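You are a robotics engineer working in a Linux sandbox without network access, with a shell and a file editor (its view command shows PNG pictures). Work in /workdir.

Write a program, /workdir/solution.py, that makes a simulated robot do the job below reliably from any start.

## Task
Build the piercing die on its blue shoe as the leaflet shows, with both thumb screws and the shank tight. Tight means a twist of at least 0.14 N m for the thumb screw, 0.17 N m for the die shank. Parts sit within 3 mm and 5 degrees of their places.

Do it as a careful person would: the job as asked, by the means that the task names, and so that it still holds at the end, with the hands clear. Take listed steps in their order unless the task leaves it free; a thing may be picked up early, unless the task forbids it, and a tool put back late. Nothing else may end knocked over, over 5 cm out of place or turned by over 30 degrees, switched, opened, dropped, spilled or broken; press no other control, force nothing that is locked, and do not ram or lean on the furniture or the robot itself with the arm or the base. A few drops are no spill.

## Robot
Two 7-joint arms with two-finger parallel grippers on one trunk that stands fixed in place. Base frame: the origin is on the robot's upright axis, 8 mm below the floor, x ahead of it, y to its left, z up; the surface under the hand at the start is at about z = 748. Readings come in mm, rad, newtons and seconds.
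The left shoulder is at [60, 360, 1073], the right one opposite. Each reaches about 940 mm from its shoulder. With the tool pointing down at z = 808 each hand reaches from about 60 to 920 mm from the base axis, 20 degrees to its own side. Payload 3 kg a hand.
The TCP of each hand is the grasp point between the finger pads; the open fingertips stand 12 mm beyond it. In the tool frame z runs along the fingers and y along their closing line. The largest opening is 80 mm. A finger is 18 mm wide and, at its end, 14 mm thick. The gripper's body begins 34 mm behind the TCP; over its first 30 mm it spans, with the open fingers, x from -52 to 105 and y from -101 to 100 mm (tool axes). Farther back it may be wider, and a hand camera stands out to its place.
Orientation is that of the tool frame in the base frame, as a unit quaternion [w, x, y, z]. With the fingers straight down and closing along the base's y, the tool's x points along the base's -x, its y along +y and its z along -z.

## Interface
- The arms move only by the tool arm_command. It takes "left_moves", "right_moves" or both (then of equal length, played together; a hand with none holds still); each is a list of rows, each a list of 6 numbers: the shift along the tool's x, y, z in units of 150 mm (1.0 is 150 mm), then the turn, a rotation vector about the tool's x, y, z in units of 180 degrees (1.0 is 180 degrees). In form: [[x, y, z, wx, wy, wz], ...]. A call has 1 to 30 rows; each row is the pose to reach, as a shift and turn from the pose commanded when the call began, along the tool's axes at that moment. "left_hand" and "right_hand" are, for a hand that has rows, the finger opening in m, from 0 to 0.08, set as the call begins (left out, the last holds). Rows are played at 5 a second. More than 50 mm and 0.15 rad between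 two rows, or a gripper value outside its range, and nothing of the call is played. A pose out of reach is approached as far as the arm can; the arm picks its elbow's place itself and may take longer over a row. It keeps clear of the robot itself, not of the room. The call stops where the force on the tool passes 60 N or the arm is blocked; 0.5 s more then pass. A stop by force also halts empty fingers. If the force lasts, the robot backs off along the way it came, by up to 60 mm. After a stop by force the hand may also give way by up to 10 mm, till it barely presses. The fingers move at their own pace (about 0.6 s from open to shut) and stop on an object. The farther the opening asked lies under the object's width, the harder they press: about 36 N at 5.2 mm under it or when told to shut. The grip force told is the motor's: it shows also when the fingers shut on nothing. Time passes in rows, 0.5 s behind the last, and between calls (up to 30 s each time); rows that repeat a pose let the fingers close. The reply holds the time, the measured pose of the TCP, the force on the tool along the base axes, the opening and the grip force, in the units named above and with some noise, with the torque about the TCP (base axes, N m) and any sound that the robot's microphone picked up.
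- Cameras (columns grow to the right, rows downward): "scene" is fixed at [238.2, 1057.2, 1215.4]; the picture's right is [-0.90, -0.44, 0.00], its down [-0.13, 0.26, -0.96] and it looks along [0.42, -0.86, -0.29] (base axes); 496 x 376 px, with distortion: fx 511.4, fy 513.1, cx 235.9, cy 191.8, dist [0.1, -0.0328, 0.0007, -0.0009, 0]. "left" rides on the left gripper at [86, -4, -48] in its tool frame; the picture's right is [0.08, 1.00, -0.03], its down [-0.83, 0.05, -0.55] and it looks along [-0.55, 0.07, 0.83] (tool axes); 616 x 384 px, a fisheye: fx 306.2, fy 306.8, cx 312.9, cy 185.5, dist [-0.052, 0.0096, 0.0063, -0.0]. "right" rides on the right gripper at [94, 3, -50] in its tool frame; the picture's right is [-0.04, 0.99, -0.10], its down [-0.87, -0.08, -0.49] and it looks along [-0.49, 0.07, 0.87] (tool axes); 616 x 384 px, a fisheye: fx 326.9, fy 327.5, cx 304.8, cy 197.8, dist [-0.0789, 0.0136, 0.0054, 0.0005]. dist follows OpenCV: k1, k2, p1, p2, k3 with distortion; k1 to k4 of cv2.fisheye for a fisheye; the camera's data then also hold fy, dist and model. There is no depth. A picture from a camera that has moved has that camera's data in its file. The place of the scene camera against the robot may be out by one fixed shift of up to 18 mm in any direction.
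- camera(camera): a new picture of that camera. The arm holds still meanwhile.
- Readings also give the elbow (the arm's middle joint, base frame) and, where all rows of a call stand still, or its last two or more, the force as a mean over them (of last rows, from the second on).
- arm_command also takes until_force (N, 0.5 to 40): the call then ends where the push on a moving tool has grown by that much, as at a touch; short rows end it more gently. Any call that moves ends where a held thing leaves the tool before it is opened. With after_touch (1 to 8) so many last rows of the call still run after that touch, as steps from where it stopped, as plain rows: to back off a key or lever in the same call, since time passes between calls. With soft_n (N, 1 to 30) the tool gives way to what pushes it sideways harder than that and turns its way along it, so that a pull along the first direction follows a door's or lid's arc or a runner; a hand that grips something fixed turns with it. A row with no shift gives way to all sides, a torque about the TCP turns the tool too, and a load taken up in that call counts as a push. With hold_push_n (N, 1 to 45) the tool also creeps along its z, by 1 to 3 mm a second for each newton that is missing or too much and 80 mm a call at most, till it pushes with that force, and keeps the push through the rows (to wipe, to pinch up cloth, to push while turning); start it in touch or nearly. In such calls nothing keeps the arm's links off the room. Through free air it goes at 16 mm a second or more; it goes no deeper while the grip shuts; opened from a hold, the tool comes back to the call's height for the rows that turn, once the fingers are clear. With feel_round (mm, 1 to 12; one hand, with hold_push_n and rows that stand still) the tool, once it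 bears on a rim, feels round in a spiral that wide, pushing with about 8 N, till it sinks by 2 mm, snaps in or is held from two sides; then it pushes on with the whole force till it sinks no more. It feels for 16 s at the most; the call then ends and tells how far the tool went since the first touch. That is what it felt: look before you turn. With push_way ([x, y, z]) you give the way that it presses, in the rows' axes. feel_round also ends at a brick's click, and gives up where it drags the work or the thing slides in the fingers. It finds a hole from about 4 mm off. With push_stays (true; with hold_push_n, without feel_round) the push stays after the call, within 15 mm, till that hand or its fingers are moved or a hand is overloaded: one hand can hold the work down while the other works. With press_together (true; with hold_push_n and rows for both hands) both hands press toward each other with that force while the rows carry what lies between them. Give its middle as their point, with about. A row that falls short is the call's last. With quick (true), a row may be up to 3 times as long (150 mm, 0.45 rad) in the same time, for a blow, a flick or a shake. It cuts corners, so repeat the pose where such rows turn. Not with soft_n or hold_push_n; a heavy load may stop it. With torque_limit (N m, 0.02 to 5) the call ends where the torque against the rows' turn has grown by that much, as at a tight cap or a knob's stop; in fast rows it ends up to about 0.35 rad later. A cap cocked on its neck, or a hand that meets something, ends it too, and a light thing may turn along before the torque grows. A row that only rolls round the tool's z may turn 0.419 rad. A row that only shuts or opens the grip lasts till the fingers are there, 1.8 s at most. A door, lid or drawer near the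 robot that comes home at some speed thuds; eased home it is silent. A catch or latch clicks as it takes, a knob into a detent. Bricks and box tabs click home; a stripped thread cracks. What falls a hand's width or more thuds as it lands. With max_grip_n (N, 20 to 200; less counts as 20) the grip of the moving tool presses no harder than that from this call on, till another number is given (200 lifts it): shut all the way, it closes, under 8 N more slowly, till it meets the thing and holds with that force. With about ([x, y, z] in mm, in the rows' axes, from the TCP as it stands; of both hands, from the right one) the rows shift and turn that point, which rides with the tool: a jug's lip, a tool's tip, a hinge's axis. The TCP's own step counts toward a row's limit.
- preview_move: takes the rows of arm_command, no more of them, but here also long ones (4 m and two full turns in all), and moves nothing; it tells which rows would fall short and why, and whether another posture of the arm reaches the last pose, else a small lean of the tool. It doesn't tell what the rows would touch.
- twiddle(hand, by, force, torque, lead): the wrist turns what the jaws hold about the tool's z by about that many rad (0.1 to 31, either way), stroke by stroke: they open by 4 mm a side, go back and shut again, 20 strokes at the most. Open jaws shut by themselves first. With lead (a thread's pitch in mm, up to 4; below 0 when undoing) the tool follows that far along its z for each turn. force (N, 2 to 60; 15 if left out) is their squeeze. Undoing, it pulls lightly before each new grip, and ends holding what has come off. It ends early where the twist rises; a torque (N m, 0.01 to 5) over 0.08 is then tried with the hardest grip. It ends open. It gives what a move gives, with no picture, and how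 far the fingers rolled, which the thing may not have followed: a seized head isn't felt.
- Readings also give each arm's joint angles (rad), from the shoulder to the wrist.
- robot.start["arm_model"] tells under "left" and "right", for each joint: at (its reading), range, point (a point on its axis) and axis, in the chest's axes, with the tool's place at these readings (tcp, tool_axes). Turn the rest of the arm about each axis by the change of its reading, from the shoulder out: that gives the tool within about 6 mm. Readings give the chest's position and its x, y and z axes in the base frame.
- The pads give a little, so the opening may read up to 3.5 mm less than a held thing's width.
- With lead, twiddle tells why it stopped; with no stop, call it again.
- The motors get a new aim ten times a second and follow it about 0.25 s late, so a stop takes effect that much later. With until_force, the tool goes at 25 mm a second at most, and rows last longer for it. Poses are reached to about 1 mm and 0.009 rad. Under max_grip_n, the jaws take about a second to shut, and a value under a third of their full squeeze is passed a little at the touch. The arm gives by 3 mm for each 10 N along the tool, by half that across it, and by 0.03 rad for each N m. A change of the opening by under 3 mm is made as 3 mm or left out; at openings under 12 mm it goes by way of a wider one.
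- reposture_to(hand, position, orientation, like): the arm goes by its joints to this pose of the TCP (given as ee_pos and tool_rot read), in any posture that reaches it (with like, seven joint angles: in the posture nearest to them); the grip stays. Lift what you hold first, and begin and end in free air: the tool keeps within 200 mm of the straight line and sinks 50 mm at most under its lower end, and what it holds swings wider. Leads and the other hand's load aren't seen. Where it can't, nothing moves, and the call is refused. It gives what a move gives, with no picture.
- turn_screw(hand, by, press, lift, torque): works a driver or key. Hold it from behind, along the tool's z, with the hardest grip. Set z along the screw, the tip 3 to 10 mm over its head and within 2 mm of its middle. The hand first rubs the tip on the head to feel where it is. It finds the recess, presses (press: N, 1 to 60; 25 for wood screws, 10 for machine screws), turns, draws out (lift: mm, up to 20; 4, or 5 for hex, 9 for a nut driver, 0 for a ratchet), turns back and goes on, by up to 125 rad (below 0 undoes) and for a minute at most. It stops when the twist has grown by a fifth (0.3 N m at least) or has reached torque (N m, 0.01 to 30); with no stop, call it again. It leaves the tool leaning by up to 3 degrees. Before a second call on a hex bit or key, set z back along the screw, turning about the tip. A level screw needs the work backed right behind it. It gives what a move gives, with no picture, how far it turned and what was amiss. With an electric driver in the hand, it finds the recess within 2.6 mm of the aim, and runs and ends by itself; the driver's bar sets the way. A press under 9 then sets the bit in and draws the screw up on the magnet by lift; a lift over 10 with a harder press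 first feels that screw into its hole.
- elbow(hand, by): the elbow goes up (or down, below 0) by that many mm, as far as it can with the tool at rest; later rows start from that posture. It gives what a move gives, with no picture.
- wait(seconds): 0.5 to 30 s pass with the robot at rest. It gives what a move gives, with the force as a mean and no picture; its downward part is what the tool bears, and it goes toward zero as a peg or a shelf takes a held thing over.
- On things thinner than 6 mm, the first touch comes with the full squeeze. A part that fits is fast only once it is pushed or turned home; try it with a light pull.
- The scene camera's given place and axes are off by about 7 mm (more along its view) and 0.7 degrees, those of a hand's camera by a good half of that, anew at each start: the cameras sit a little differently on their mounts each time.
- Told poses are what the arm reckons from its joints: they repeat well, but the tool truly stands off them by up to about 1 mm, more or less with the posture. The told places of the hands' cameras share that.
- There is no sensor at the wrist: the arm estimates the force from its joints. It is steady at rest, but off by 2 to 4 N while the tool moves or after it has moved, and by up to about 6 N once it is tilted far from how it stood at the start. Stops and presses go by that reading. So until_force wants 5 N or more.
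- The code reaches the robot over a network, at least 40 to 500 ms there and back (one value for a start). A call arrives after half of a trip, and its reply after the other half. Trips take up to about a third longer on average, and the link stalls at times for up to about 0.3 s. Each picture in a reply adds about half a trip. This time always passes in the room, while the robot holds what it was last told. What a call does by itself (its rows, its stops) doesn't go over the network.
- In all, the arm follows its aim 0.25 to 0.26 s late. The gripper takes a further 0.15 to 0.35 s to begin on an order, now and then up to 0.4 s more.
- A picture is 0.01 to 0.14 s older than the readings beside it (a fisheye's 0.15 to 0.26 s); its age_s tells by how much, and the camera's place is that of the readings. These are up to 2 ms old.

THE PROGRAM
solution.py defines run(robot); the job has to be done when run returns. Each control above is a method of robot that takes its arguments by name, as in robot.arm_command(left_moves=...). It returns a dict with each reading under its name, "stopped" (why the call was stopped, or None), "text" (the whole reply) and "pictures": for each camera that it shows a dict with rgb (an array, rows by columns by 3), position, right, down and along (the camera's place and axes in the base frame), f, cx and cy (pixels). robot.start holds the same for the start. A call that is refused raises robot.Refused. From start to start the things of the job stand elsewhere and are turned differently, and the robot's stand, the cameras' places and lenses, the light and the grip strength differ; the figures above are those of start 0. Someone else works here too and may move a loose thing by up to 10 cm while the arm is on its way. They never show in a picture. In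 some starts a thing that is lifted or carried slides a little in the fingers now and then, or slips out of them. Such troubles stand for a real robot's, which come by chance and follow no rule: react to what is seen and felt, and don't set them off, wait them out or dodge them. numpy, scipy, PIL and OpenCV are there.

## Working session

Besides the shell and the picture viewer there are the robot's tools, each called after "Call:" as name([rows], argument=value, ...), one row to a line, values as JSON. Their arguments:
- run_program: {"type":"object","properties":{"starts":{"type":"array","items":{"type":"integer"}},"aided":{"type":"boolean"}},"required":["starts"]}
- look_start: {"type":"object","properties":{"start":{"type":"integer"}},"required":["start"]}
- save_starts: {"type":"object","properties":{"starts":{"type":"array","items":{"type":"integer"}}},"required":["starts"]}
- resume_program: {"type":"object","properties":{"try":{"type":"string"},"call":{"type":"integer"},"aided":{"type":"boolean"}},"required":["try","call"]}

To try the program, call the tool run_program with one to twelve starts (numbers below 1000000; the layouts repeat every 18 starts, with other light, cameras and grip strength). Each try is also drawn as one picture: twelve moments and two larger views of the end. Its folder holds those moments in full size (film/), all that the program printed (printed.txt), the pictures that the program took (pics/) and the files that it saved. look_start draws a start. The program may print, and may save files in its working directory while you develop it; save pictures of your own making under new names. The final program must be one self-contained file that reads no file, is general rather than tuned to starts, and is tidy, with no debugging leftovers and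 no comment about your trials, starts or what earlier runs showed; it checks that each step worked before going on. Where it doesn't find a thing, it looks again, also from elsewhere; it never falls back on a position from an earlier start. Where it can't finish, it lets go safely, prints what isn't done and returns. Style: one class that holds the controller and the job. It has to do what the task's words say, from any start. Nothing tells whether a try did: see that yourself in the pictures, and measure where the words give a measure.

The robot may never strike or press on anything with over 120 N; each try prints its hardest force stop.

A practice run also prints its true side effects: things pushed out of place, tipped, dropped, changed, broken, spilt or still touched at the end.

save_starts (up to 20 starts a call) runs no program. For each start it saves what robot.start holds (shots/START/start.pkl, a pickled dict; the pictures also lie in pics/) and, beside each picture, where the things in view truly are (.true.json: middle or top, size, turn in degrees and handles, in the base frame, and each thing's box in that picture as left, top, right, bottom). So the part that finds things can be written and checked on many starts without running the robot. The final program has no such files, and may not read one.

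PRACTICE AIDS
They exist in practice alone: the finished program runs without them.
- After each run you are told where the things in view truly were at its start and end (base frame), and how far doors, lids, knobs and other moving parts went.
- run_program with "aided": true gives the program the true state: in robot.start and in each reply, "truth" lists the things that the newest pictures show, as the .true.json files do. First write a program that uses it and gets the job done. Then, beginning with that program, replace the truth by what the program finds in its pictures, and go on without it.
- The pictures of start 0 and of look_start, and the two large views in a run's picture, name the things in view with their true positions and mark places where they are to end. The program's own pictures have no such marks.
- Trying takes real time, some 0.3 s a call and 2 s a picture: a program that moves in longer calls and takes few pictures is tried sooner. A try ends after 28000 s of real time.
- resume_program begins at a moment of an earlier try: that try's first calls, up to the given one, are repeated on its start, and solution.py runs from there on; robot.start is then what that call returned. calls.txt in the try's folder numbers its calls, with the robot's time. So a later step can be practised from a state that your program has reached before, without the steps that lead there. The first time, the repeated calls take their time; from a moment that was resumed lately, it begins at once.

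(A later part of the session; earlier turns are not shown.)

```bash
cd /workdir; cat dev/p1_geometry.py dev/p2_vision.py
```

```text
"""Builds the piercing die D-33 with two arms, their hand cameras and their sense of force.

Lengths are in mm and angles in rad. A thing's frame lies in the middle of its upper face or
end, with z pointing out of it. The sizes below are nominal: one common scale is measured on
the shoe.
"""
from contextlib import suppress
from functools import cache, partial, reduce
from itertools import product
from types import SimpleNamespace as Record

import cv2
import numpy as np
from scipy.optimize import least_squares
from scipy.spatial.transform import Rotation

# ---------------------------------------------------------------------------- the parts

POST_SEATS = [(-60, 0), (60, 0)]
DOWEL_SEATS = [(-29, -16), (29, 16)]
SCREW_SEATS = [(-29, 16), (29, -16)]
PUNCH_SEATS = [(-9.5, 0), (9.5, 0)]
STOP_SEAT = (0, 39)
LABEL = np.array([(x, -42, 0) for x in range(-24, 25, 2)])      # marks the front of the shoe
PIN_SLOTS = [(x, -30) for x in (-70.5, -23.5, 23.5, 70.5)]     # in the wooden block
POST_SLOTS = [(-60.5, 20), (-5.5, 20)]
SLOT_DEPTH = 20


def bores(seats, diameter):
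    return [(x, y, diameter / 2) for x, y in seats]


def slab(size, colour, holes):
    return Record(round=False, size=np.array(size, float), length=size[2], colour=colour,
                  holes=np.array(holes, float))


def turned(*steps, bore=0., chamfer=0.8):
    """A round part: from its top down, the (length, diameter, colour) of each step."""
    ends = np.cumsum([0] + [step[0] for step in steps])
    return Record(round=True, length=ends[-1], radius=steps[0][1] / 2, bore=bore / 2, chamfer=chamfer,
                  steps=[(-a, -b, s[1] / 2, s[2]) for a, b, s in zip(ends, ends[1:], steps)])


CORNER_HOLES = bores(DOWEL_SEATS, 8.4) + bores(SCREW_SEATS, 7)
SHAPES = {
    'shoe': slab((190, 100, 24), 'blue', bores(POST_SEATS, 16) + bores(SCREW_SEATS, 6.4)
                 + bores(DOWEL_SEATS + [STOP_SEAT], 8)),
    'block': slab((190, 200, 24), 'wood', bores([(-70.5, -75), (-23.5, -75), (59.5, 20)], 6.4)
                  + bores([(23.5, -75)], 9)),
    'die plate': slab((80, 52, 16), 'grey', CORNER_HOLES + bores(PUNCH_SEATS, 15.3)),
    'stripper': slab((80, 52, 11), 'grey', CORNER_HOLES + bores(PUNCH_SEATS, 9)),
    'punch plate': slab((156, 44, 14), 'grey', bores(POST_SEATS, 16.6) + bores(PUNCH_SEATS, 11.4)),
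    'top plate': slab((156, 44, 12), 'blue', bores(POST_SEATS, 16.6) + bores([(0, 0)], 7.2)),
    'dowel': turned((41, 8, 'steel')),
    'post': turned((118, 16, 'steel'), chamfer=1.2),
    'punch': turned((4, 11, 'black'), (34, 8, 'black'), (8, 6, 'black'), chamfer=0.3),
    'button': turned((16, 15, 'yellow'), bore=6),
    'stop pin': turned((16, 14, 'red'), (22, 8, 'steel')),
    'spring': turned((64, 27, 'yellow'), bore=19, chamfer=0.3),
    'screw': turned((12, 22, 'yellow'), (5, 10, 'yellow'), (33, 5.4, 'steel')),
    'shank': turned((20, 25, 'steel'), (6, 25, 'black'), (14, 25, 'steel'), (17, 5.4, 'steel'), chamfer=1.5),
}

# The leaflet's steps: the part, its seats and the slab that they are measured from; then, over
# that slab, the height of the seated part's top, the height at which its foot meets the guiding
# hole or pin, and how far short of its seat the fingers may have to let go of it.
STEPS = [
    ('dowel', DOWEL_SEATS, 'shoe', 29, 0, 0),
    ('die plate', [(0, 0)], 'shoe', 16, 29, 0),
    ('button', PUNCH_SEATS, 'die plate', 0, 0, 9),
    ('stop pin', [STOP_SEAT], 'shoe', 26, 0, 0),
    ('stripper', [(0, 0)], 'die plate', 11, 13, 0),
    ('screw', SCREW_SEATS, 'stripper', 17, 0, 12),
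    ('post', POST_SEATS, 'shoe', 98, 0, 0),
    ('spring', POST_SEATS, 'shoe', 64, 98, 8),
    ('punch plate', [(0, 0)], 'shoe', 78, 98, 0),
    ('punch', PUNCH_SEATS, 'punch plate', 0, 0, 12),
    ('top plate', [(0, 0)], 'punch plate', 12, 20, 2),
    ('shank', [(0, 0)], 'top plate', 40, 0, 5),
]
TIGHT = {'screw': 0.14, 'shank': 0.17}     # N m
THREAD_PITCH = 1.
SEARCH_ORDER = [('punch plate', 'top plate'), ('die plate', 'stripper'), ('spring',), ('post',), ('screw',),
                ('stop pin',), ('shank',), ('button',), ('punch',), ('dowel',)]
WORK_AREA = (400, -680), (1120, 680)
LEAFLET_HALF_WIDTH = 215
LEAFLET_SLOPE = 0.42            # how far the leaflet leans back for each mm of height

# ---------------------------------------------------------------------------- geometry

HANDS = ('left', 'right')
OTHER = {'left': 'right', 'right': 'left'}
SIDE = {'left': 1, 'right': -1}
UP = np.array([0., 0., 1.])
DOWN = np.diag([-1., 1., -1.])  # the tool with its fingers straight down
FINGERTIP = 12.                 # how far the fingertips stand beyond the TCP


def rotation(vector):
    return Rotation.from_rotvec(vector).as_matrix()


def rotvec(matrix):
    return Rotation.from_matrix(matrix).as_rotvec()


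def spin(angle):
    return rotation(np.multiply.outer(angle, UP))


def attitude(yaw, lean=0., roll=0.):
    """The tool facing yaw, with its fingers leaned that way (camera down) and rolled sideways."""
    return spin(yaw) @ rotation([0, -lean, 0]) @ rotation([roll, 0, 0]) @ DOWN


def wrap(angle):
    return (angle + np.pi) % (2 * np.pi) - np.pi


def norm(v):
    return np.linalg.norm(v, axis=-1)


def unit(v):
    return v / np.maximum(norm(v), 1e-9)[..., None]


def heading(v):
    return np.arctan2(v[..., 1], v[..., 0])


def ramp(x, low, high):
    return np.clip((x - low) / (high - low), 0, 1)


def frame(rot=np.eye(3), pos=(0, 0, 0)):
    """A pose, or a stack of poses, as 4 x 4 matrices."""
    pose = np.zeros(np.broadcast_shapes(np.shape(rot)[:-2], np.shape(pos)[:-1]) + (4, 4))
    pose[..., :3, :3], pose[..., :3, 3], pose[..., 3, 3] = rot, pos, 1
    return pose


def shifted(pose, shift):
    return frame(pose[..., :3, :3], pose[..., :3, 3] + shift)


def placed(pose, points):
    return np.asarray(points, float) @ pose[:3, :3].T + pose[:3, 3]


def circle(radius, count, z=0.):
    a = np.arange(count) * 2 * np.pi / count
    return np.c_[radius * np.cos(a), radius * np.sin(a), np.full(count, z)]


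def lattice(xs, ys, zs=(0.,)):
    return np.array(list(product(xs, ys, zs)), float).reshape(-1, 3)


def span(low, high, step):
    return np.linspace(low, high, int(np.ceil(abs(high - low) / step)) + 1)


def around(point, reach):
    return point[:2] - reach, point[:2] + reach


def rim(half_x, half_y, step, z=0.):
    return np.vstack([lattice(span(-half_x, half_x, step), (-half_y, half_y), [z]),
                      lattice((-half_x, half_x), span(-half_y, half_y, step)[1:-1], [z])])


def hand_boxes(gap):
    """The hand as boxes (x range, y range, z range) in the tool frame, pads first."""
    g = gap / 2
    finger = [((-9, 9), (g, g + 14), (-7, FINGERTIP)), ((-10, 10), (g + 8, g + 19), (-15, -7)),
              ((-11, 11), (g + 10, g + 26), (-34, -15))]
    boxes = [(x, sorted((s * y[0], s * y[1])), z) for x, y, z in finger for s in (1, -1)]
    return boxes + [((-22, 22), (-102, 102), (-50, -34)), ((-32, 32), (-104, 104), (-110, -50)),
                    ((-53, -22), (-17, 17), (-82, -45)), ((32, 80), (-10, 10), (-100, -66)),
                    ((74, 112), (-20, 20), (-86, -46))]


# ---------------------------------------------------------------------------- pictures

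def project(view, points, camera=None):
    """Pixels of base frame points in a hand camera's fisheye picture."""
    camera = view.camera if camera is None else camera
    return to_pixels(view, (np.asarray(points, float) - camera[:3, 3]) @ camera[:3, :3])


def to_pixels(view, local):
    radius = np.hypot(local[..., 0], local[..., 1]) + 1e-9
    angle = np.arctan2(radius, local[..., 2])
    bent = angle * np.polyval([*view.dist[::-1], 1], np.minimum(angle, 1.3) ** 2)
    return local[..., :2] * (bent / radius)[..., None] * view.focal + view.centre


def sample(image, pixels):
    image, pixels = np.asarray(image, np.float32), np.asarray(pixels, np.float32)
    return cv2.remap(image, pixels[..., 0], pixels[..., 1], cv2.INTER_LINEAR)


def blank_out(mask, pixels, margin):
    hull = cv2.convexHull(np.clip(pixels, -2000, 2000).round().astype(np.int32))
    cv2.fillConvexPoly(mask, hull, 0)
    cv2.polylines(mask, [hull], True, 0, 2 * margin + 1)


def shades(rgb):
    """Brightness and two colour differences for finding edges, and their usual slope from grain."""
    r, g, b = np.moveaxis(np.sqrt(rgb.astype(np.float32) + 4), 2, 0)
    image = cv2.GaussianBlur(np.dstack([(r + g + b) / 3, 2 * (r - g), 1.5 * (b - g)]), (0, 0), 0.85)
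    return image, np.median(norm(np.gradient(image[60:-60, 100:-100], axis=1)))


def make_view(picture, hand, tool, gap, correction=None):
    """A picture with its lens, its told pose and a mask of what the hand leaves free."""
    axes = np.array([picture['right'], picture['down'], picture['along']], float).T
    told = frame(Rotation.from_matrix(axes).as_matrix(), picture['position'])
    view = Record(hand=hand, tool=tool, gap=gap, told=told, camera=told, rgb=picture['rgb'],
                  dist=np.array(picture['dist']), focal=np.array([picture['f'], picture['fy']]),
                  centre=np.array([picture['cx'], picture['cy']]))
    if correction is not None:
        view.camera = calibrated(view, correction)
    view.free = free_of_hand(view, gap)
    view.shades, view.grain = shades(view.rgb)
    view.colours = {material: np.float16(likeness) for material, likeness in colours(view).items()}
    return view


def free_of_hand(view, gap):
    """A mask of the lens's circle less the fingers at an opening."""
    rows, columns = np.indices(view.rgb.shape[:2])
    mask = (np.hypot(columns - view.centre[0], rows - view.centre[1]) < 308).astype(np.float32)
    for box in hand_boxes(gap)[:7]:
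        corners = lattice(*(np.linspace(*side, 5) for side in box))
        blank_out(mask, project(view, placed(view.tool, corners)), 16 if view.camera is view.told else 4)
    return mask


def tones(view):
    """Red against green, blue against green and brightness, all as logarithms."""
    log = np.log(cv2.GaussianBlur(view.rgb.astype(np.float32), (0, 0), 0.8) + 8)
    return np.dstack([log[..., 0] - log[..., 1], log[..., 2] - log[..., 1], log[..., 1]])


def bench_tone(tone, free):
    """The commonest greenish tone in a picture."""
    values = tone[::4, ::4][free[::4, ::4] > 0]
    values = values[values[:, 2] > 3.7]
    greenness = values[:, 0] + values[:, 1]
    green = (greenness < -0.12) & (np.abs(values[:, 0] - values[:, 1]) < 0.38)
    middle = np.median(values[green] if green.sum() > 50 else values, axis=0)
    for _ in range(4):
        weight = np.exp(-norm(values[:, :2] - middle[:2]) ** 2 / 0.005) + 1e-12
        middle = weight @ values / weight.sum()
    return middle


def colours(view):
    """How much each pixel looks like each material, judged against the green bench."""
    tone = tones(view)
    r, b, light = np.moveaxis(tone - bench_tone(tone, view.free).astype(np.float32), 2, 0)
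    red = ramp(r, 0.65, 0.85)
    yellow = ramp(-b, 0.1, 0.28) * ramp(r - b, 0.35, 0.55) * ramp(r, 0.1, 0.2) * (1 - red)
    plain = 1 - ramp(np.abs(r - b), 0.2, 0.32)
    grey = ramp(r + b, 0.1, 0.22) * plain
    bench = (1 - ramp(np.hypot(r, b), 0.08, 0.17)) * ramp(light, -1, -0.7)
    local = light - cv2.blur(light * bench, (61, 61)) / (cv2.blur(bench, (61, 61)) + 1e-3)
    return {'bench': bench, 'red': red, 'yellow': yellow,
            'blue': ramp(b - r, 0.2, 0.32), 'grey': grey, 'light': light,
            'wood': ramp(r, 0.2, 0.3) * ramp(r - b, 0.25, 0.4) * (1 - ramp(-b, 0.5, 0.7)) * (1 - red),
            'steel': np.maximum(grey, plain * ramp(np.abs(local), 0.2, 0.4)),
            'black': ramp(-light, 0.35, 0.7) * ramp(r + b, 0, 0.15),
            'paper': grey * ramp(light, 0, 0.25)}


# ---------------------------------------------------------------------------- finding things

def resting_tilts(kind):
    """How a part can rest: upright, on its side and, where its ends differ, on its head."""
    shape = SHAPES[kind]
    return [0, np.pi / 2, np.pi][:1 if not shape.round else 2 if len(shape.steps) == 1 else 3]


def steady_tilts(kind):
    """How a part is best put down: slender and top-heavy ones on their side."""
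    return [0] if not SHAPES[kind].round else [0, np.pi / 2] if kind in ('button', 'spring', 'stop pin') else [np.pi / 2]


def tipped_tilt(kind):
    """The tilt of a lying part whose thin end has sunk to the ground."""
    (_, neck, radius, _), *stem = SHAPES[kind].steps
    return np.pi / 2 - min((np.arctan2(radius - r, neck - end) for _, end, r, _ in stem), default=0)


def resting_pose(kind, tilt, scale, x, y, level, yaw):
    """The pose of a thing at rest with its middle over (x, y); lying, its top points to yaw."""
    rot = spin(yaw) @ rotation([0, tilt, 0])
    pose = frame(rot, (x, y, 0) + rot[:, 2] * SHAPES[kind].length * scale / 2)
    return shifted(pose, (level - placed(pose, np.vstack(solids(kind, scale)))[:, 2].min()) * UP)


def stencil(kind, tilt, scale, ground='bench'):
    """A thing seen from above: groups of (material, heights, points about its middle)."""
    if kind == 'leaflet':
        xs = np.linspace(-1, 1, 24) * (LEAFLET_HALF_WIDTH - 10)
        ends = np.array([-1, 1]) * (LEAFLET_HALF_WIDTH + 20)
        return [('paper', (6,), lattice(xs, [6 * LEAFLET_SLOPE])),
                ('paper', (70,), lattice(xs, [70 * LEAFLET_SLOPE])),
                ('around ' + ground, (0,), np.vstack([lattice(xs, [-6]), lattice(ends, [0, 3, 6])]))]
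    shape = SHAPES[kind]
    top = shape.length * scale
    if not shape.round:
        x, y = shape.size[:2] * scale / 2
        return [(shape.colour, (top,), rim(x - 4, y - 4, x / 6)),
                ('around ' + ground, (0, top), rim(x + 5, y + 5, x / 6)),
                ('hole', (top,), np.vstack([circle(max(r - 3.5, 0), 4) + (u, v, 0)
                                            for u, v, r in shape.holes * scale]))]
    radius = shape.radius * scale
    steps = [(a * scale, b * scale, r * scale, colour) for a, b, r, colour in shape.steps]
    if tilt != np.pi / 2:
        _, end, r, colour = steps[0]
        return [(colour, (2, -end - 2) if tilt else (top - 2, top + end + 2), circle(0.7 * r, 12)),
                ('around ' + ground, (0, top), circle(radius + 4, 16))]
    groups = [(colour, (radius,), lattice(top / 2 + span(a - 2, b + 2, 4), np.array([-1, 0, 1]) * max(r - 4, 0) * 0.7))
              for a, b, r, colour in steps if a - b > 7]
    around = [lattice(top / 2 + span(a - 3, b + 3, 5), (-r - 5, r + 5)) for a, b, r, _ in steps]
    around.append(lattice((-top / 2 - 6, top / 2 + 6), (-3, 0, 3)))
    return groups + [('around ' + ground, (radius,), np.vstack(around))]


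def plan_view(views, low, high, level, cell=2.):
    """The pictures merged into maps of a level patch; layer() gives the map of one material."""
    grid = np.stack(np.meshgrid(np.arange(low[0], high[0], cell), np.arange(low[1], high[1], cell),
                                [level], indexing='ij'), -1)[:, :, 0]
    coarse = cv2.resize(grid, (grid.shape[1] // 3, grid.shape[0] // 3))
    layers = {}

    def one_view(view, material, height):
        points = coarse + UP * height
        ray = view.camera[:3, 3] - points
        pixels, weight = (cv2.resize(values.astype(np.float32), grid.shape[1::-1]) for values in
                          (project(view, points), unit(ray)[..., 2] ** 3 * 300 / norm(ray)))
        weight = weight * sample(view.free, pixels)
        if material != 'hole':
            return sample(view.colours[material], pixels), weight
        brush = np.ones((int(20 / cell) | 1,) * 2)
        dip = cv2.morphologyEx(sample(view.colours['light'], pixels), cv2.MORPH_BLACKHAT, brush)
        return ramp(dip, 0.08, 0.35), weight

    def layer(material, heights):
        """A thing's own material shows at all of its heights, that around it at one at least."""
        key = material, tuple(np.round(heights))
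        if key not in layers:
            merge, unseen = (np.max, 0.6) if material.startswith('around') else (np.min, 0.2)
            total, weights = 0.01 * unseen, 0.01
            for view in views:
                values, weight = zip(*(one_view(view, material.split()[-1], h) for h in heights))
                total, weights = total + np.min(weight, 0) * merge(values, 0), weights + np.min(weight, 0)
            layers[key] = total / weights
        return layers[key]

    return Record(layer=layer, grid=grid, cell=cell)


def matches(plan, groups, yaws, count, allowed=True):
    """The best places (score, x, y, yaw) for a stencil among the allowed cells of a plan."""
    maps = [plan.layer(material, heights) for material, heights, _ in groups]
    extent = max(norm(points).max() for _, _, points in groups)
    stride = 2 if extent > 150 else 1
    near = int(norm(groups[0][2]).min() / plan.cell) + 2
    likely = (cv2.dilate(maps[0], np.ones((2 * near + 1,) * 2)) > 0.35) & allowed
    cells = np.argwhere(likely[::stride, ::stride]) * stride
    pad = int(extent / plan.cell) + 2
    steps = (maps[0].shape[1] + 2 * pad, 1)
    maps = [np.pad(values, pad, constant_values=0.2).ravel() for values in maps]
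    index = (cells + pad) @ steps
    best, best_yaw = np.zeros(len(cells)), np.zeros(len(cells))
    for yaw in yaws:
        alive, score = np.arange(len(cells)), np.ones(len(cells))
        for i, (values, (material, _, points)) in enumerate(zip(maps, groups)):
            offsets = np.round((points @ spin(yaw).T)[:, :2] / plan.cell).astype(int) @ steps
            share = sum(values[index[alive] + offset] for offset in offsets) / len(offsets)
            score = score * share ** (2 if material.startswith('around') else 0.6 if i else 1)
            alive, score = alive[score > 0.06], score[score > 0.06]
        better = score > best[alive]
        best[alive[better]], best_yaw[alive[better]] = score[better], yaw
    found = []
    while len(found) < count and best.max(initial=0) > 0:
        i = best.argmax()
        found.append((best[i], *plan.grid[tuple(cells[i])][:2], best_yaw[i]))
        best[norm(cells - cells[i]) * plan.cell < max(12, extent / 2)] = 0
    return found
```

```bash
cd /workdir; cat dev/p3_fit.py
```

```text
# ---------------------------------------------------------------------------- measuring things

def solids(kind, scale):
    """Corner points of each convex piece of a thing, in its own frame."""
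    shape = SHAPES[kind]
    if not shape.round:
        x, y = shape.size[:2] / 2
        return [np.vstack([rim(x, y, 12), rim(x, y, 12, -shape.length)]) * scale]
    return [np.vstack([circle(r, 16, a), circle(r, 16, b)]) * scale for a, b, r, _ in shape.steps]


def slab_outline(shape):
    """Points on a slab's holes and upper edges, their outward directions and their group."""
    points, outward = [], []
    for x, y, r in shape.holes:
        ring = circle(1, int(14 + 2 * r))
        points.append(ring * r + (x, y, 0))
        outward.append(-ring)
    on_holes = sum(map(len, points))
    x, y = shape.size[:2] / 2
    for s in (-1, 1):
        for edge, way in ((lattice(span(4 - x, x - 4, 5), [s * y]), (0, s, 0)),
                          (lattice([s * x], span(4 - y, y - 4, 4)), (s, 0, 0))):
            points.append(edge)
            outward.append(np.tile(way, (len(edge), 1)))
    points, outward = np.vstack(points), np.vstack(outward)
    return points, np.cross(UP, outward), outward, (np.arange(len(points)) >= on_holes).astype(int)


def turned_outline(shape, eye):
    """The same for a round part, seen from eye in its own frame."""
    pieces = []
    toward = unit(eye * (1, 1, 0))

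    def ring(radius, z, side=None):
        ways = circle(1, int(20 + 2 * radius))
        pieces.extend((way * radius + UP * z, np.cross(UP, way), way) for way in ways
                      if side is None or side * (way @ toward - radius / (norm(eye[:2]) + 1e-6)) > 0)

    for i, (a, b, r, _) in enumerate(shape.steps):
        grazing = r / (norm(eye[:2]) + 1e-6)
        for s in (-1, 1) if grazing < 0.5 else ():
            way = toward * grazing + s * np.cross(UP, toward) * np.sqrt(1 - grazing ** 2)
            pieces += [(way * r + UP * z, UP, way) for z in span(a - 1, b + 1, 2)]
        for z, sign, j in ((a, 1, i - 1), (b, -1, i + 1)):
            beyond = shape.steps[j][2] if 0 <= j < len(shape.steps) else 0
            faces_eye, chamfer = sign * (eye[2] - z) > 0, min(shape.chamfer, r / 5)
            if faces_eye and not beyond:
                ring(r - chamfer, z, 1)
                ring(r - 0.1 * chamfer, z - 0.7 * sign * chamfer, -1)
                if shape.bore:
                    ring(shape.bore, z)
            elif beyond < r:
                ring(r - 0.4 * chamfer, z - 0.4 * sign * chamfer, -1 if faces_eye else 1)
            elif beyond == r and sign > 0:
                ring(r, z, 1)
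    points, tangent, outward = map(np.array, zip(*pieces))
    rays = points[:, None] + unit(eye - points)[:, None] * np.arange(2, 45.)[:, None]
    covered = np.zeros(len(points), bool)
    for a, b, r, _ in shape.steps:
        covered |= ((rays[..., 2] < a - 0.7) & (rays[..., 2] > b + 0.7) & (norm(rays[..., :2]) < r - 0.7)).any(1)
    return points[~covered], tangent[~covered], outward[~covered], np.ones((~covered).sum(), int)


def find_edges(view, free, kind, pose, scale, window, floor):
    """Looks across a thing's expected outline, within window mm, for its edges in the picture."""
    shape = SHAPES[kind]
    eye = placed(np.linalg.inv(pose), view.camera[:3, 3]) / scale
    points, tangent, outward, group = turned_outline(shape, eye) if shape.round else slab_outline(shape)
    pixels, ahead, beside = (project(view, placed(pose, p * scale))
                             for p in (points, points + 0.1 * tangent, points + 0.1 * outward))
    along = unit(ahead - pixels)
    across = along[:, ::-1] * (1, -1)
    across *= np.sign(np.sum(across * (beside - pixels), 1))[:, None]
    width = max(2., window * view.focal[0] / (norm(eye) * scale))
    steps = np.arange(-np.ceil(width) - 4, np.ceil(width) + 4.1, 0.5)
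    line = pixels[:, None] + across[:, None] * steps[:, None]
    slope = np.gradient(np.mean([sample(view.shades, line + t * along[:, None]) for t in (-1, 0, 1)], 0), 0.5, axis=1)
    strength = norm(slope) / view.grain
    strength[group == 0] *= np.where(slope[group == 0, :, 0] < 0, 1, 0.3)
    peaks = (strength >= np.roll(strength, 1, 1)) & (strength >= np.roll(strength, -1, 1))
    merit = strength * peaks * np.exp(-(steps / width) ** 2) * (np.abs(steps) <= width + 1)
    best, rows = np.clip(merit.argmax(1), 2, len(steps) - 3), np.arange(len(points))
    low, top, high = (strength[rows, best + i] for i in (-2, 0, 2))
    offset = steps[best] + np.clip(0.5 * (high - low) / np.maximum(2 * top - low - high, 1e-6), -0.5, 0.5)
    seen = sample(free, line[:, np.abs(steps) <= 3]).min(1) > 0.99
    seen &= placed(pose, points * scale)[:, 2] > floor
    weight = ramp(top * (merit.max(1) > 0), 1, 5)
    return Record(view=view, points=points[seen], across=across[seen], group=group[seen],
                  pixels=(pixels + across * offset[:, None])[seen], weight=weight[seen],
                  share=seen.mean())


def edge_errors(edges, pose, scale, bloom, camera=None):
    """How far each edge lies off the outline, in pixels; blur widens each group by its bloom."""
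    expected = project(edges.view, placed(pose, edges.points * scale), camera)
    return np.sum((edges.pixels - expected) * edges.across, 1) - bloom[edges.group]


def fit(views, masks, kind, pose, scale, axes, spread, windows=(4, 2, 1, 0.5), floor=0.):
    """Fits a thing's outline, as far as it lies above floor, to pictures.

    spread says how far it may move along and turn about the three axes of the pose axes, and
    how far its scale may change. The result's support is the share of the outline that was found.
    """
    spread = np.r_[spread, 0.4, 0.4]
    loose = spread > 0

    def unpack(x):
        values = np.zeros(9)
        values[loose] = x * spread[loose]
        motion = axes @ frame(rotation(values[3:6]), values[:3]) @ np.linalg.inv(axes)
        return motion @ pose, scale + values[6], values[7:]

    def errors(x):
        return np.concatenate([edge_errors(edges, *unpack(x)) for edges in found])

    def misfit(x, softness):
        """Stray edges count for little, and all those of one picture for no more than 16."""
        error = errors(x) * weight / softness
        trust = softness * np.sqrt(16 * len(views) / max(len(error), 20))
        return np.r_[trust * np.sign(error) * np.sqrt(np.log1p(error ** 2)), x]

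    x = np.zeros(loose.sum())
    for window in windows:
        found = [find_edges(view, mask, kind, *unpack(x)[:2], window, floor) for view, mask in zip(views, masks)]
        weight = np.concatenate([edges.weight for edges in found])
        x = least_squares(misfit, x, args=[max(window, 0.6)], ftol=1e-4).x
    hits = (np.abs(errors(x)) < 1.2) & (weight > 0.4)
    by_view = np.split(hits, np.cumsum([len(edges.weight) for edges in found])[:-1])
    return Record(pose=unpack(x)[0], scale=unpack(x)[1], edges=found, support=hits.sum() / max(len(hits), 20),
                  supports=[(some.sum() + 3) / (len(some) + 6) for some in by_view])


def surrounded(view, kind, pose, scale, ground):
    """The share of ground in a line that runs round a thing in a picture."""
    inner, outer = np.ones_like(view.free), np.ones_like(view.free)
    for solid in solids(kind, scale):
        for mask, margin in ((inner, 3), (outer, 6)):
            blank_out(mask, project(view, placed(pose, solid)), margin)
    line = (inner - outer) * view.free
    return ((line * view.colours[ground]).sum() + 5) / (line.sum() + 10)


def calibrated(view, correction):
    return view.told @ frame(rotation(correction[3:6]), correction[:3])


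def adjust_camera(sightings, pose, scale, rise=15.):
    """The error of a camera's mount that best explains the shoe's edges in several pictures."""
    spread = np.array([4, 4, 6, 0.007, 0.007, 0.007, 15, 15, rise, 0.1, 0.05, 0.4, 0.4])

    def unpack(x):
        v = x * spread
        return v[:6], frame(spin(v[9]) @ pose[:3, :3], pose[:3, 3] + v[6:9]), scale + v[10], v[11:]

    def errors(x):
        correction, *shoe = unpack(x)
        error = np.concatenate([edge_errors(edges, *shoe, calibrated(edges.view, correction)) * edges.weight
                                for edges in sightings])
        return np.r_[error / np.sqrt(0.5 + np.hypot(0.5, error / 1.2)), 0.5 * x]

    return unpack(least_squares(errors, np.zeros(len(spread))).x)[:3]


# ---------------------------------------------------------------------------- reach and room

UPPER_ARM, FOREARM = 327., 393.
FULL_STRETCH = 714.             # the farthest that a wrist is sent from its shoulder
PICK_OPENING = 10.              # how much wider than a part the fingers come down on it
RELEASE_OPENING = 8.
GRIPS_PER_SLANT = 8
SHOVE_SKEW = 0.25               # how far askew a slab follows a push on its side


def prisms(kind, pose, scale):
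    """A thing as upright prisms: rows of x, y, yaw, half length, half width, rounding and top."""
    if kind == 'leaflet':
        return [(*placed(pose, (0, LEAFLET_SLOPE * (z - 20) + 60, 0))[:2], heading(pose[:3, 0]),
                 LEAFLET_HALF_WIDTH + 15, 60, 0, pose[2, 3] + z) for z in range(20, 320, 30)]
    shape = SHAPES[kind]
    if not shape.round:
        top = placed(pose, solids(kind, scale)[0])[:, 2].max()
        return [(*pose[:2, 3], heading(pose[:3, 0]), *shape.size[:2] * scale / 2, 0, top)]
    rows, tilt = [], norm(pose[:2, 2])
    for a, b, r, _ in shape.steps:
        ends, r = placed(pose, np.outer((a, b), UP) * scale), r * scale
        half = norm(ends[0, :2] - ends[1, :2]) / 2
        body = (half, r, 0) if tilt > 0.7 else (half, 0, r)
        rows.append((*ends.mean(0)[:2], heading(pose[:3, 2]), *body, ends[:, 2].max() + r * tilt))
    return rows


def plan_distance(points, obstacles):
    """Distance, seen from above, of each point from each prism; below zero inside it."""
    x, y, yaw, half_x, half_y, rounding, _ = np.asarray(obstacles).T
    dx, dy = points[..., 0, None] - x, points[..., 1, None] - y
    u = np.abs(dx * np.cos(yaw) + dy * np.sin(yaw)) - half_x
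    v = np.abs(dy * np.cos(yaw) - dx * np.sin(yaw)) - half_y
    return np.hypot(np.maximum(u, 0), np.maximum(v, 0)) + np.minimum(np.maximum(u, v), 0) - rounding


@cache
def hand_points(gap):
    """Points on the underside of the hand, in the tool frame."""
    points = []
    for i, (x, y, z) in enumerate(hand_boxes(gap)):
        step = 5 if i < 6 else 11
        points.append(lattice(span(*x, step), span(*y, step), z[1:]))
        points.append(lattice(x, span(*y, 2 * step), span(*z, 2 * step)[:-1]))
    return np.vstack(points)


def grip_width(kind, scale):
    shape = SHAPES[kind]
    return scale * (2 * shape.radius if shape.round else shape.size[1])


def side_grips(kind, scale, slant):
    """Ways to hold a part by its sides at a slant: poses of the tool in its frame and how poor each is."""
    shape = SHAPES[kind]
    if shape.round:
        asides, depths = np.arange(-12, 13, 1.5), np.r_[np.arange(-9, 12, 1.5), np.arange(12, shape.length / 2, 8)]
        thick = min(b for _, b, r, _ in shape.steps if r == shape.radius)
        flank = lattice([0], [0], np.arange(thick + 0.25, 0, 0.5)) * scale
    else:
        asides, depths = np.array([-40, -20, 0, 20, 40]), np.arange(-9, shape.length - 10, 0.5)
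        flank = lattice(np.arange(0.5, shape.size[0]) - shape.size[0] / 2, [0], -np.arange(0.5, shape.length)) * scale
    rot, places = rotation([0, -slant, 0]) @ DOWN, lattice(asides, [0], -depths)
    x, _, z = np.moveaxis((flank - places[:, None]) @ rot, 2, 0)
    edge = np.minimum(9 - np.abs(x), np.minimum(FINGERTIP - z, z + 7))
    contact = ramp(edge, -0.5, 1.5).sum(1) * (0.5 if shape.round else 0.07) + 1e-6
    costs = 8 / contact + 0.7 * np.sqrt(abs(slant)) + slant ** 2 + np.abs(places) @ (0.03, 0, 0.005)
    off_palm = (np.vstack(solids(kind, scale)) @ rot[:, 2]).min() - places @ rot[:, 2] > -30
    best = [i for i in np.argsort(costs) if contact[i] > 3 and off_palm[i]]
    return frame(rot, places[best]), costs[best]


def end_grips(length):
    """The same for holding a lying round part by its two ends."""
    axis = np.array([(0, 0, 3), (0, 0, 6), (0, 0, 9.5), (3, 0, 6), (-3, 0, 6), (5, 0, 8), (-5, 0, 8)])
    return frame(rotation([np.pi / 2, 0, 0]), -length / 2 * UP) @ frame(pos=-axis), 1.3 + 0.05 * norm(axis)


@cache
def square_grips(kind, scale):
    """A part's grips: for each width that it can be held by, the opening and groups of like grips."""
    shape = SHAPES[kind]
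    slants = np.radians(np.arange(-150, 151, 7.5) if shape.round else np.arange(-45, 46, 7.5))
    families = [(grip_width(kind, scale), [side_grips(kind, scale, slant) for slant in slants])]
    if shape.round and shape.length < 60:
        families.append((shape.length * scale, [end_grips(shape.length * scale)]))
    return [Record(width=width, opening=width + PICK_OPENING, groups=groups) for width, groups in families]


@cache
def skew_grips(kind, scale):
    """The same with the fingers askew to a lying part, which they turn as they close."""
    width, slants = grip_width(kind, scale), np.radians(np.outer((-1, 1), np.arange(45, 136, 15))).ravel()
    square = [side_grips(kind, scale, slant) for slant in slants]
    return [Record(width=width, opening=width / np.cos(skew) + 30 * abs(np.tan(skew)) + PICK_OPENING,
                   groups=[(frame(rotation([skew, 0, 0]) @ tools[:, :3, :3], tools[:, :3, 3]), costs + 2 + 4 * abs(skew))
                           for tools, costs in square]) for skew in np.radians([-44, -22, 22, 44])]


def symmetries(kind):
    """The turns about its axis that leave a part as it is."""
    return frame(spin(np.radians(np.arange(0, 360, 10 if SHAPES[kind].round else 180))))
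```

```bash
cd /workdir; cat dev/p4_arm.py dev/p5_look.py
```

```text
class Failure(Exception):
    """A step that did not work."""


class DieBuilder:
    """Drives the two arms and does the job."""

    def __init__(self, robot):
        self.robot = robot
        self.reading = robot.start
        chest = np.array(robot.start['chest position'])
        self.shoulder = {h: chest + robot.start['arm_model'][h]['point'][0] for h in HANDS}
        self.aim = {h: self.tool(h) for h in HANDS}         # the commanded pose, as far as known
        self.aim_age = {h: 1 for h in HANDS}
        self.held = {h: None for h in HANDS}
        self.parked = set()
        self.unreached = {h: [] for h in HANDS}
        self.correction = {h: None for h in HANDS}
        self.latest = {h: self.view_of(robot.start, h) for h in HANDS}
        self.seats = [Record(kind=kind, place=place, base=base, top=top, meet=meet, short=short, part=None, proud=None)
                      for kind, places, base, top, meet, short in STEPS for place in places]
        self.parts = [Record(kind=seat.kind, pose=None, floor=None, ground=None, last=None, missed=False,
                             slot=None, seat=None, grip=None, width=None) for seat in self.seats]
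        self.shoe, self.block, self.leaflet = (Record(kind=kind, pose=None) for kind in ('shoe', 'block', 'leaflet'))
        self.things = [self.shoe, self.block, self.leaflet, *self.parts]
        self.bench = None                                   # the corners of its outline
        self.level, self.scale = 745., 0.96                 # first guesses; the survey measures both

    # ------------------------------------------------------------------------ readings

    def tool(self, hand):
        w, x, y, z = self.reading[hand + '_tool_rot']
        return frame(Rotation.from_quat([x, y, z, w]).as_matrix(), self.reading[hand + '_ee_pos'])

    def gap(self, hand):
        return self.reading[hand + '_finger_gap']

    def force(self, hand):
        return np.array(self.reading[hand + '_contact_force'])

    def view_of(self, reply, hand):
        return make_view(reply['pictures'][hand], hand, self.tool(hand), self.gap(hand), self.correction[hand])

    def picture(self, hand):
        self.latest[hand] = self.view_of(self.robot.camera(camera=hand), hand)
        self.notice_moves(self.latest[hand])
        return self.latest[hand]

    # ------------------------------------------------------------------------ reach and room

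    def wrist(self, hand, tools):
        """Where the wrist lies when it is turned toward the shoulder, and the way to it."""
        axis = tools[..., :3, 2]
        flange = tools[..., :3, 3] - 207 * axis
        toward = self.shoulder[hand] - flange
        way = unit(toward - axis * np.sum(toward * axis, -1, keepdims=True))
        return flange + 88 * way, way

    def stretch(self, hand, tools):
        return norm(self.wrist(hand, tools)[0] - self.shoulder[hand])

    def twist(self, hand, tools):
        """The last joint's angle from the middle of its range, anticlockwise from above."""
        way = self.wrist(hand, tools)[1]
        angle = np.arctan2(np.sum(way * tools[..., :3, 1], -1), np.sum(way * tools[..., :3, 0], -1))
        return wrap(angle + SIDE[hand] * np.pi / 4)

    def bend(self, hand, tools):
        """How far the hand is bent up from the line of the forearm."""
        arm = self.wrist(hand, tools)[0] - self.shoulder[hand]
        at_wrist = np.arccos(np.minimum((norm(arm) ** 2 + FOREARM ** 2 - UPPER_ARM ** 2) / (2 * norm(arm) * FOREARM), 1))
        pitch = np.arctan2(tools[..., 2, 2], np.sum(tools[..., :3, 2] * unit(arm * (1, 1, 0)), -1))
        return at_wrist + pitch - np.arcsin(unit(arm)[..., 2])

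    def strain(self, hand, tools):
        """A cost that grows toward the limits of an arm and is infinite beyond them."""
        stretch, twist, bend = self.stretch(hand, tools), np.abs(self.twist(hand, tools)), self.bend(hand, tools)
        cost = (ramp(stretch, FULL_STRETCH - 25, FULL_STRETCH) ** 2 + ramp(bend, 0.15, 0.33)
                + 0.5 * ramp(twist, 1.9, 2.65) + 0.03 * twist)
        for pose in self.unreached[hand]:
            alike = (norm(tools[..., :3, 3] - pose[:3, 3]) < 100) & (norm(tools[..., :3, 0] - pose[:3, 0]) < 0.5)
            cost = cost + 3 * alike
        return np.where((stretch < FULL_STRETCH) & (twist < 2.65) & (bend < 0.33), cost, np.inf)

    def obstacles(self, without=()):
        rows = [(0, 0, 0, 0, 0, 0, 0)]
        for thing in self.things:
            if thing.pose is not None and not any(thing is other for other in (*without, *self.held.values())):
                rows += prisms(thing.kind, thing.pose, self.scale)
        return np.array(rows)

    def safe_height(self):
        """A height above all that may stand on the bench without being known."""
        unknown = [SHAPES[part.kind].length * self.scale + 15 for part in self.lost_parts()]
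        return self.level + max(unknown + [35])

    def load_points(self, hand):
        part = self.held[hand]
        return placed(part.grip, np.vstack(solids(part.kind, self.scale))) if part else np.zeros((0, 3))

    def arm_balls(self, hand, tool, points):
        """The hand's points, the wrist and the forearm as centres and radii in the base frame."""
        wrist = self.wrist(hand, tool)[0]
        forearm = unit(self.shoulder[hand] + 150 * UP - wrist)
        joints = [wrist + forearm * d for d in (0, 60, 120, 180)] + [placed(tool, (0, 0, -z)) for z in (140, 200)]
        return np.vstack([placed(tool, points), joints]), np.r_[np.zeros(len(points)), 68, 62, 62, 62, 58, 55]

    def clearance(self, hand, tool, points, obstacles):
        centres, radii = self.arm_balls(hand, tool, points)
        near = obstacles[plan_distance(tool[:3, 3], obstacles) < np.where(obstacles[:, 6] > tool[2, 3] + 30, 400, 135)]
        flat = plan_distance(centres, np.vstack([obstacles[:1], near]))
        above = centres[:, 2, None] - np.r_[0, near[:, 6]]
        apart = np.hypot(np.maximum(flat, 0), np.maximum(above, 0)) + np.minimum(np.maximum(flat, above), 0)
        apart += np.clip(4 * above, 0, 6) * np.r_[points[:, 2] > 0, np.zeros(6)][:, None]   # fingertips may pass low
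        over_bench = centres[:, 2] - radii - self.level + np.r_[np.where(points[:, 2] > -8, 50, 0), np.zeros(6)]
        return min((apart - radii[:, None]).min(), over_bench.min())

    def crowding(self, hand, tool, points, obstacles):
        room = self.clearance(hand, tool, points, obstacles)
        return 1.5 * (1 - ramp(room, 1, 9)) ** 2 if room > 1 else np.inf

    def choose_pose(self, hands, tools, gap, costs=0., onward=0., without=()):
        """The hand and the one of some poses that is the easiest to reach and has room."""
        obstacles, body, options = self.obstacles(without), hand_points(gap), []
        for hand in hands:
            turn = np.abs(self.twist(hand, tools) - self.twist(hand, self.aim[hand]))
            strain = np.maximum(self.strain(hand, tools), self.strain(hand, shifted(tools, onward)))
            effort = costs + strain + 0.05 * turn + 0.4 * (hand in self.parked)
            i, cost = self.cheapest(effort, lambda i: self.crowding(hand, tools[i], body, obstacles))
            options.append((cost, hand, i))
        _, hand, i = min(options)
        if i is None:
            raise Failure(f'no hand gets to {tools[0, :3, 3].round()}')
        return hand, tools[i]

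    def cheapest(self, costs, surcharge):
        """The index with the lowest cost plus surcharge(index), and that sum; few are worked out."""
        best, lowest = None, np.inf
        for i in np.argsort(costs)[:1500]:
            if costs[i] >= lowest:
                break
            total = costs[i] + surcharge(i)
            if total < lowest:
                best, lowest = i, total
        return best, lowest

    # ------------------------------------------------------------------------ moving

    def rows(self, hand, poses):
        steps = np.linalg.inv(self.aim[hand]) @ np.array(poses)
        return np.c_[steps[:, :3, 3] / 150, rotvec(steps[:, :3, :3]) / np.pi]

    def play(self, hand, poses, **options):
        """Sends poses of the tool as rows; False where the arm stopped early."""
        for first in range(0, len(poses), 30):
            some, start = poses[first:first + 30], self.aim[hand]
            self.reading = self.robot.arm_command(**{hand + '_moves': self.rows(hand, some).tolist()}, **options)
            self.track_aim(hand, start, some[-1], options)
            self.check_hold(hand)
            if self.reading['stopped'] or 'out of reach' in self.reading['text']:
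                return False
        return True

    def check_hold(self, hand):
        part = self.held[hand]
        if part is not None and self.gap(hand) < max(part.width - 6, 2):
            self.held[hand], part.pose, part.last = None, None, self.tool(hand)[:3, 3]
            raise Failure(f'the {part.kind} slipped out of the fingers')

    def track_aim(self, hand, start, end, options):
        """Rows count from the commanded pose, which the replies do not give: keep up with it."""
        tool, text = self.tool(hand), self.reading['text']
        yielding = 'hold_push_n' in options or 'soft_n' in options
        if "row's line" in text and not yielding:
            way = unit(end[:3, 3] - start[:3, 3])
            self.aim[hand] = shifted(end, way * ((tool[:3, 3] - end[:3, 3]) @ way))
        elif self.reading['stopped'] or 'out of reach' in text or yielding:
            self.aim[hand], self.aim_age[hand] = tool, 1
        else:
            self.aim[hand] = end

    def blend_aim(self, hand):
        """In free air the tool scatters about the commanded pose, which sharpens its estimate."""
        self.aim_age[hand] = min(self.aim_age[hand] + 1, 8)
        error = np.linalg.inv(self.aim[hand]) @ self.tool(hand)
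        gain = 1 if norm(error[:3, 3]) > 3 else 1 / self.aim_age[hand]
        self.aim[hand] = self.aim[hand] @ frame(rotation(gain * rotvec(error[:3, :3])), gain * error[:3, 3])

    def sweep(self, hand, start, end, shares):
        """Poses between two, turning the way that the last joint's range allows."""
        def split(pose):
            axis = np.cross(-UP, pose[:3, 2])
            swing = unit(axis) * np.arctan2(norm(axis), -pose[2, 2])
            return swing, heading(-(rotation(-swing) @ pose[:3, 0]))

        (swing, yaw), (end_swing, end_yaw) = split(start), split(end)
        twist = self.twist(hand, end) - self.twist(hand, start)
        turn = twist + wrap(end_yaw - yaw - twist)
        return [frame(rotation(swing + s * (end_swing - swing)) @ attitude(yaw + s * turn),
                      start[:3, 3] + s * (end[:3, 3] - start[:3, 3])) for s in shares]

    def path(self, hand, start, end, step=45.):
        """Rows from one pose to another that start and end gently."""
        probe = np.array(self.sweep(hand, start, end, np.linspace(0, 1, 9)))
        turn = 8 * norm(rotvec(probe[:-1, :3, :3].transpose(0, 2, 1) @ probe[1:, :3, :3])).max()
        full = max(norm(end[:3, 3] - start[:3, 3]) / step, turn / 0.14)
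        speeds = np.r_[0.5, np.ones(int(np.ceil(full)) - 1), 0.5] if full > 0.3 else np.ones(1)
        return self.sweep(hand, start, end, np.cumsum(speeds) / speeds.sum())

    def route(self, hand, goals, step=45.):
        return [pose for start, end in zip((self.aim[hand], *goals), goals) for pose in self.path(hand, start, end, step)]

    def in_reach(self, hand, *goals):
        poses = self.route(hand, goals)
        rows = self.rows(hand, poses[::-(len(poses) // 30 + 1)][::-1])
        for before, row in zip(rows, rows[1:]):         # a preview wants turns that run on past 180 degrees
            row[3:] = min((row[3:], row[3:] - 2 * unit(row[3:])), key=lambda turn: norm(turn - before[3:]))
        return 'fall short' not in self.robot.preview_move(**{hand + '_moves': rows.tolist()})['text']

    def move(self, hand, *goals, step=45., rest=0, **options):
        poses = self.route(hand, goals, step)
        return self.play(hand, poses + poses[-1:] * rest, **options)

    def shift(self, hand, way, **options):
        return self.move(hand, shifted(self.aim[hand], way), **options)

    def travel(self, hand, goal, rest=3, together=False):
        """Goes up, across and down to a pose, over everything known; False where it falls short."""
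        if not together:
            self.park(OTHER[hand])
        self.parked.discard(hand)
        start, obstacles = self.aim[hand], self.obstacles()
        points = np.vstack([hand_points(self.gap(hand)), self.load_points(hand)])
        height = max(start[2, 3], goal[2, 3])
        slant_is_free = True
        for pose in self.sweep(hand, start, goal, np.linspace(0, 1, 3 * len(self.path(hand, start, goal)))):
            centres, radii = self.arm_balls(hand, pose, points)
            beside = plan_distance(centres, obstacles) < radii[:, None] + 18
            floor = np.where(beside, obstacles[:, 6], self.safe_height() - 20).max(1)
            lack = (floor + 15 + radii - centres[:, 2]).max()
            height, slant_is_free = max(height, pose[2, 3] + lack), slant_is_free and lack < -50
        over = [] if slant_is_free else [shifted(pose, UP * (height - pose[2, 3])) for pose in (start, goal)]
        for attempt in range(2 if together or self.in_reach(hand, *over, goal) else 0):
            self.move(hand, *over[attempt:], goal, step=25 if self.held[hand] else 45, rest=rest)
            if self.reading['stopped']:
                raise Failure(f'the {hand} arm was stopped on its way: {self.reading["stopped"]}')
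            self.blend_aim(hand)
            error = np.linalg.inv(goal) @ self.tool(hand)
            if norm(error[:3, 3]) < 4 and norm(rotvec(error[:3, :3])) < 0.03:
                return True
        self.unreached[hand].append(goal)
        self.note('UNREACHED', hand, goal[:3, 3], goal[:3, 2], goal[:3, 0], self.stretch(hand, goal), self.twist(hand, goal))
        return False

    def reach(self, hand, goal):
        if not self.travel(hand, goal):
            raise Failure(f'the {hand} arm does not reach {goal[:3, 3].round()}')

    def park(self, hand):
        if hand not in self.parked:
            home = frame(DOWN, self.shoulder[hand] + (350, 210 * SIDE[hand], -50))
            self.travel(hand, home, rest=0, together=True)
            self.parked.add(hand)

    def settle(self, hand, point, target, tolerance=0.5):
        """Brings a point of the tool gently to a target, with nudges that take out the arm's scatter."""
        for gain in (1, 0.6, 0.5, 0.5):
            error = target - placed(self.tool(hand), point)
            self.note('  stage', -error, self.force(hand))
            if norm(error[:2]) < tolerance and abs(error[2]) < 0.6:
                break
            if not self.shift(hand, gain * error, step=12, rest=1, until_force=10):
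                return False
        return True

    def press_way(self, hand, inward=0.):
        """Downward in the tool's axes. A loaded arm creeps outward, so a firm push is aimed inward."""
        toward = unit((self.shoulder[hand] - self.aim[hand][:3, 3]) * (1, 1, 0))
        return (self.aim[hand][:3, :3].T @ unit(inward * toward - UP)).tolist()

    def lower(self, hand, depth):
        """Goes down by depth at most; True where it touched something."""
        return not self.shift(hand, -depth * UP, step=3, until_force=7)

    def press(self, hand, force, poses=None, **options):
        way = self.press_way(hand, 0 if options else 0.15)
        self.play(hand, poses or [self.aim[hand]] * 7, hold_push_n=force, push_way=way, **options)

    def wring(self, hand, force, point, angles):
        """Presses while turning to and fro about a point of the tool, as far as there is room."""
        pivot = frame(pos=placed(self.aim[hand], point))
        body, obstacles = hand_points(self.gap(hand)), self.obstacles()

        def turned_by(angle):
            return pivot @ frame(spin(angle)) @ np.linalg.inv(pivot) @ self.aim[hand]

        def has_room(angle):
            return min(self.clearance(hand, turned_by(a), body, obstacles) for a in (angle, -angle)) > 1

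        angle = next(filter(has_room, angles), angles[-1])
        self.press(hand, force, [turned_by(angle * np.sin(np.pi * row / 6)) for row in (0, *range(13), 0)])

    def set_gap(self, hand, gap):
        self.play(hand, [self.aim[hand]], **{hand + '_hand': float(np.clip(gap, 0, 80)) / 1000})

    # ------------------------------------------------------------------------ looking

    def free_part(self, view, height=None, without=()):
        """The mask of a view less what the hand holds and what stands higher than height."""
        mask = view.free.copy()
        part = self.held[view.hand]
        if part is not None and not any(part is other for other in without):
            for solid in solids(part.kind, self.scale):
                blank_out(mask, project(view, placed(view.tool @ part.grip, solid)), 8)
        for x, y, yaw, half_x, half_y, rounding, top in self.obstacles(without) if height else ():
            if top > height + 2 and half_x < LEAFLET_HALF_WIDTH:
                ring = (rim(half_x, half_y, 30)[:, None] + circle(rounding, 8)).reshape(-1, 3)
                corners = np.vstack([placed(frame(spin(yaw), (x, y, z)), ring) for z in (height, top)])
                ahead = unit(corners - view.camera[:3, 3]) @ view.camera[:3, 2] > 0.3
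                if ahead.any():
                    blank_out(mask, project(view, corners[ahead]), 2)
        return mask

    def viewpoint(self, hand, points, heights=(125, 160, 200), unlike=(), like=None, beside=None, room=14):
        """A pose from which the hand's camera sees points well, and otherwise than the views unlike."""
        view = self.latest[hand]
        mount = np.linalg.inv(view.tool) @ view.camera
        blind = free_of_hand(view, self.gap(hand))
        sample_view = Record(**{**vars(view), 'free': blind})
        free = cv2.erode(self.free_part(sample_view), np.ones((15, 15)), borderValue=0)
        middle = points.mean(0)
        offsets = np.vstack([circle(r, n, z) for r, n in ((0, 1), (45, 6), (90, 10), (140, 12), (210, 12))
                             for z in heights])
        like = self.aim[hand] if like is None else like
        rots = np.array([attitude(yaw, lean) for lean in np.radians([-30, -15, 0, 15])
                         for yaw in heading(-like[:3, 0]) + np.radians(np.arange(0, 360, 20))])
        tools = frame(rots[:, None], middle + offsets - (rots @ mount[:3, 3])[:, None]).reshape(-1, 4, 4)
        tools = tools[np.isfinite(self.strain(hand, tools))]
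        cameras = tools @ mount
        rays = (points - cameras[:, None, :3, 3]) @ cameras[:, :3, :3]
        hidden = 1 - sample(free, to_pixels(view, rays)).mean(1)
        sight, bearing = cameras[:, :3, 3] - middle, unit(rays.mean(1))
        costs = (0.5 * self.strain(hand, tools) + 8 * hidden + norm(sight) / 150 + 3 * (1 - unit(sight)[:, 2])
                 + 0.5 * (1 - bearing[:, 2]) + 0.5 * norm(tools[:, :3, 2] - like[:3, 2])
                 + (0.15 if unlike else 0.5) * np.abs(self.twist(hand, tools) - self.twist(hand, like)))
        if unlike:
            costs -= 1.5 * np.min([0.7 * norm(tools[:, :3, 0] - old.tool[:3, 0])
                                   + norm(tools[:, :3, 2] - old.tool[:3, 2])
                                   + norm(unit(sight) - unit(old.camera[:3, 3] - middle))
                                   + norm(bearing - unit(placed(np.linalg.inv(old.camera), middle)))
                                   for old in unlike], axis=0)
        if beside is not None:
            costs += 4 * np.maximum(0.65 - norm(unit(sight) - unit(beside.camera[:3, 3] - middle)), 0)
        obstacles = self.obstacles()
        body = np.vstack([hand_points(self.gap(hand)), self.load_points(hand)])

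        def surcharge(i):
            if (self.clearance(hand, tools[i], body, obstacles) < room
                    or placed(tools[i], body)[:, 2].min() < self.safe_height()):
                return np.inf
            lines = points[:, None] + (cameras[i, :3, 3] - points)[:, None] * np.linspace(0.08, 0.8, 16)[:, None]
            blocked = (plan_distance(lines, obstacles) < 1) & (lines[..., 2, None] < obstacles[:, 6])
            return 2 * blocked.any((1, 2)).mean()

        best, _ = self.cheapest(costs, surcharge)
        if best is None:
            raise Failure(f'the {hand} camera cannot be brought over {middle.round()}')
        return tools[best]

    def look(self, hand, points, **wishes):
        for _ in range(3):
            if self.travel(hand, self.viewpoint(hand, points, **wishes)):
                break
        return self.picture(hand)
```

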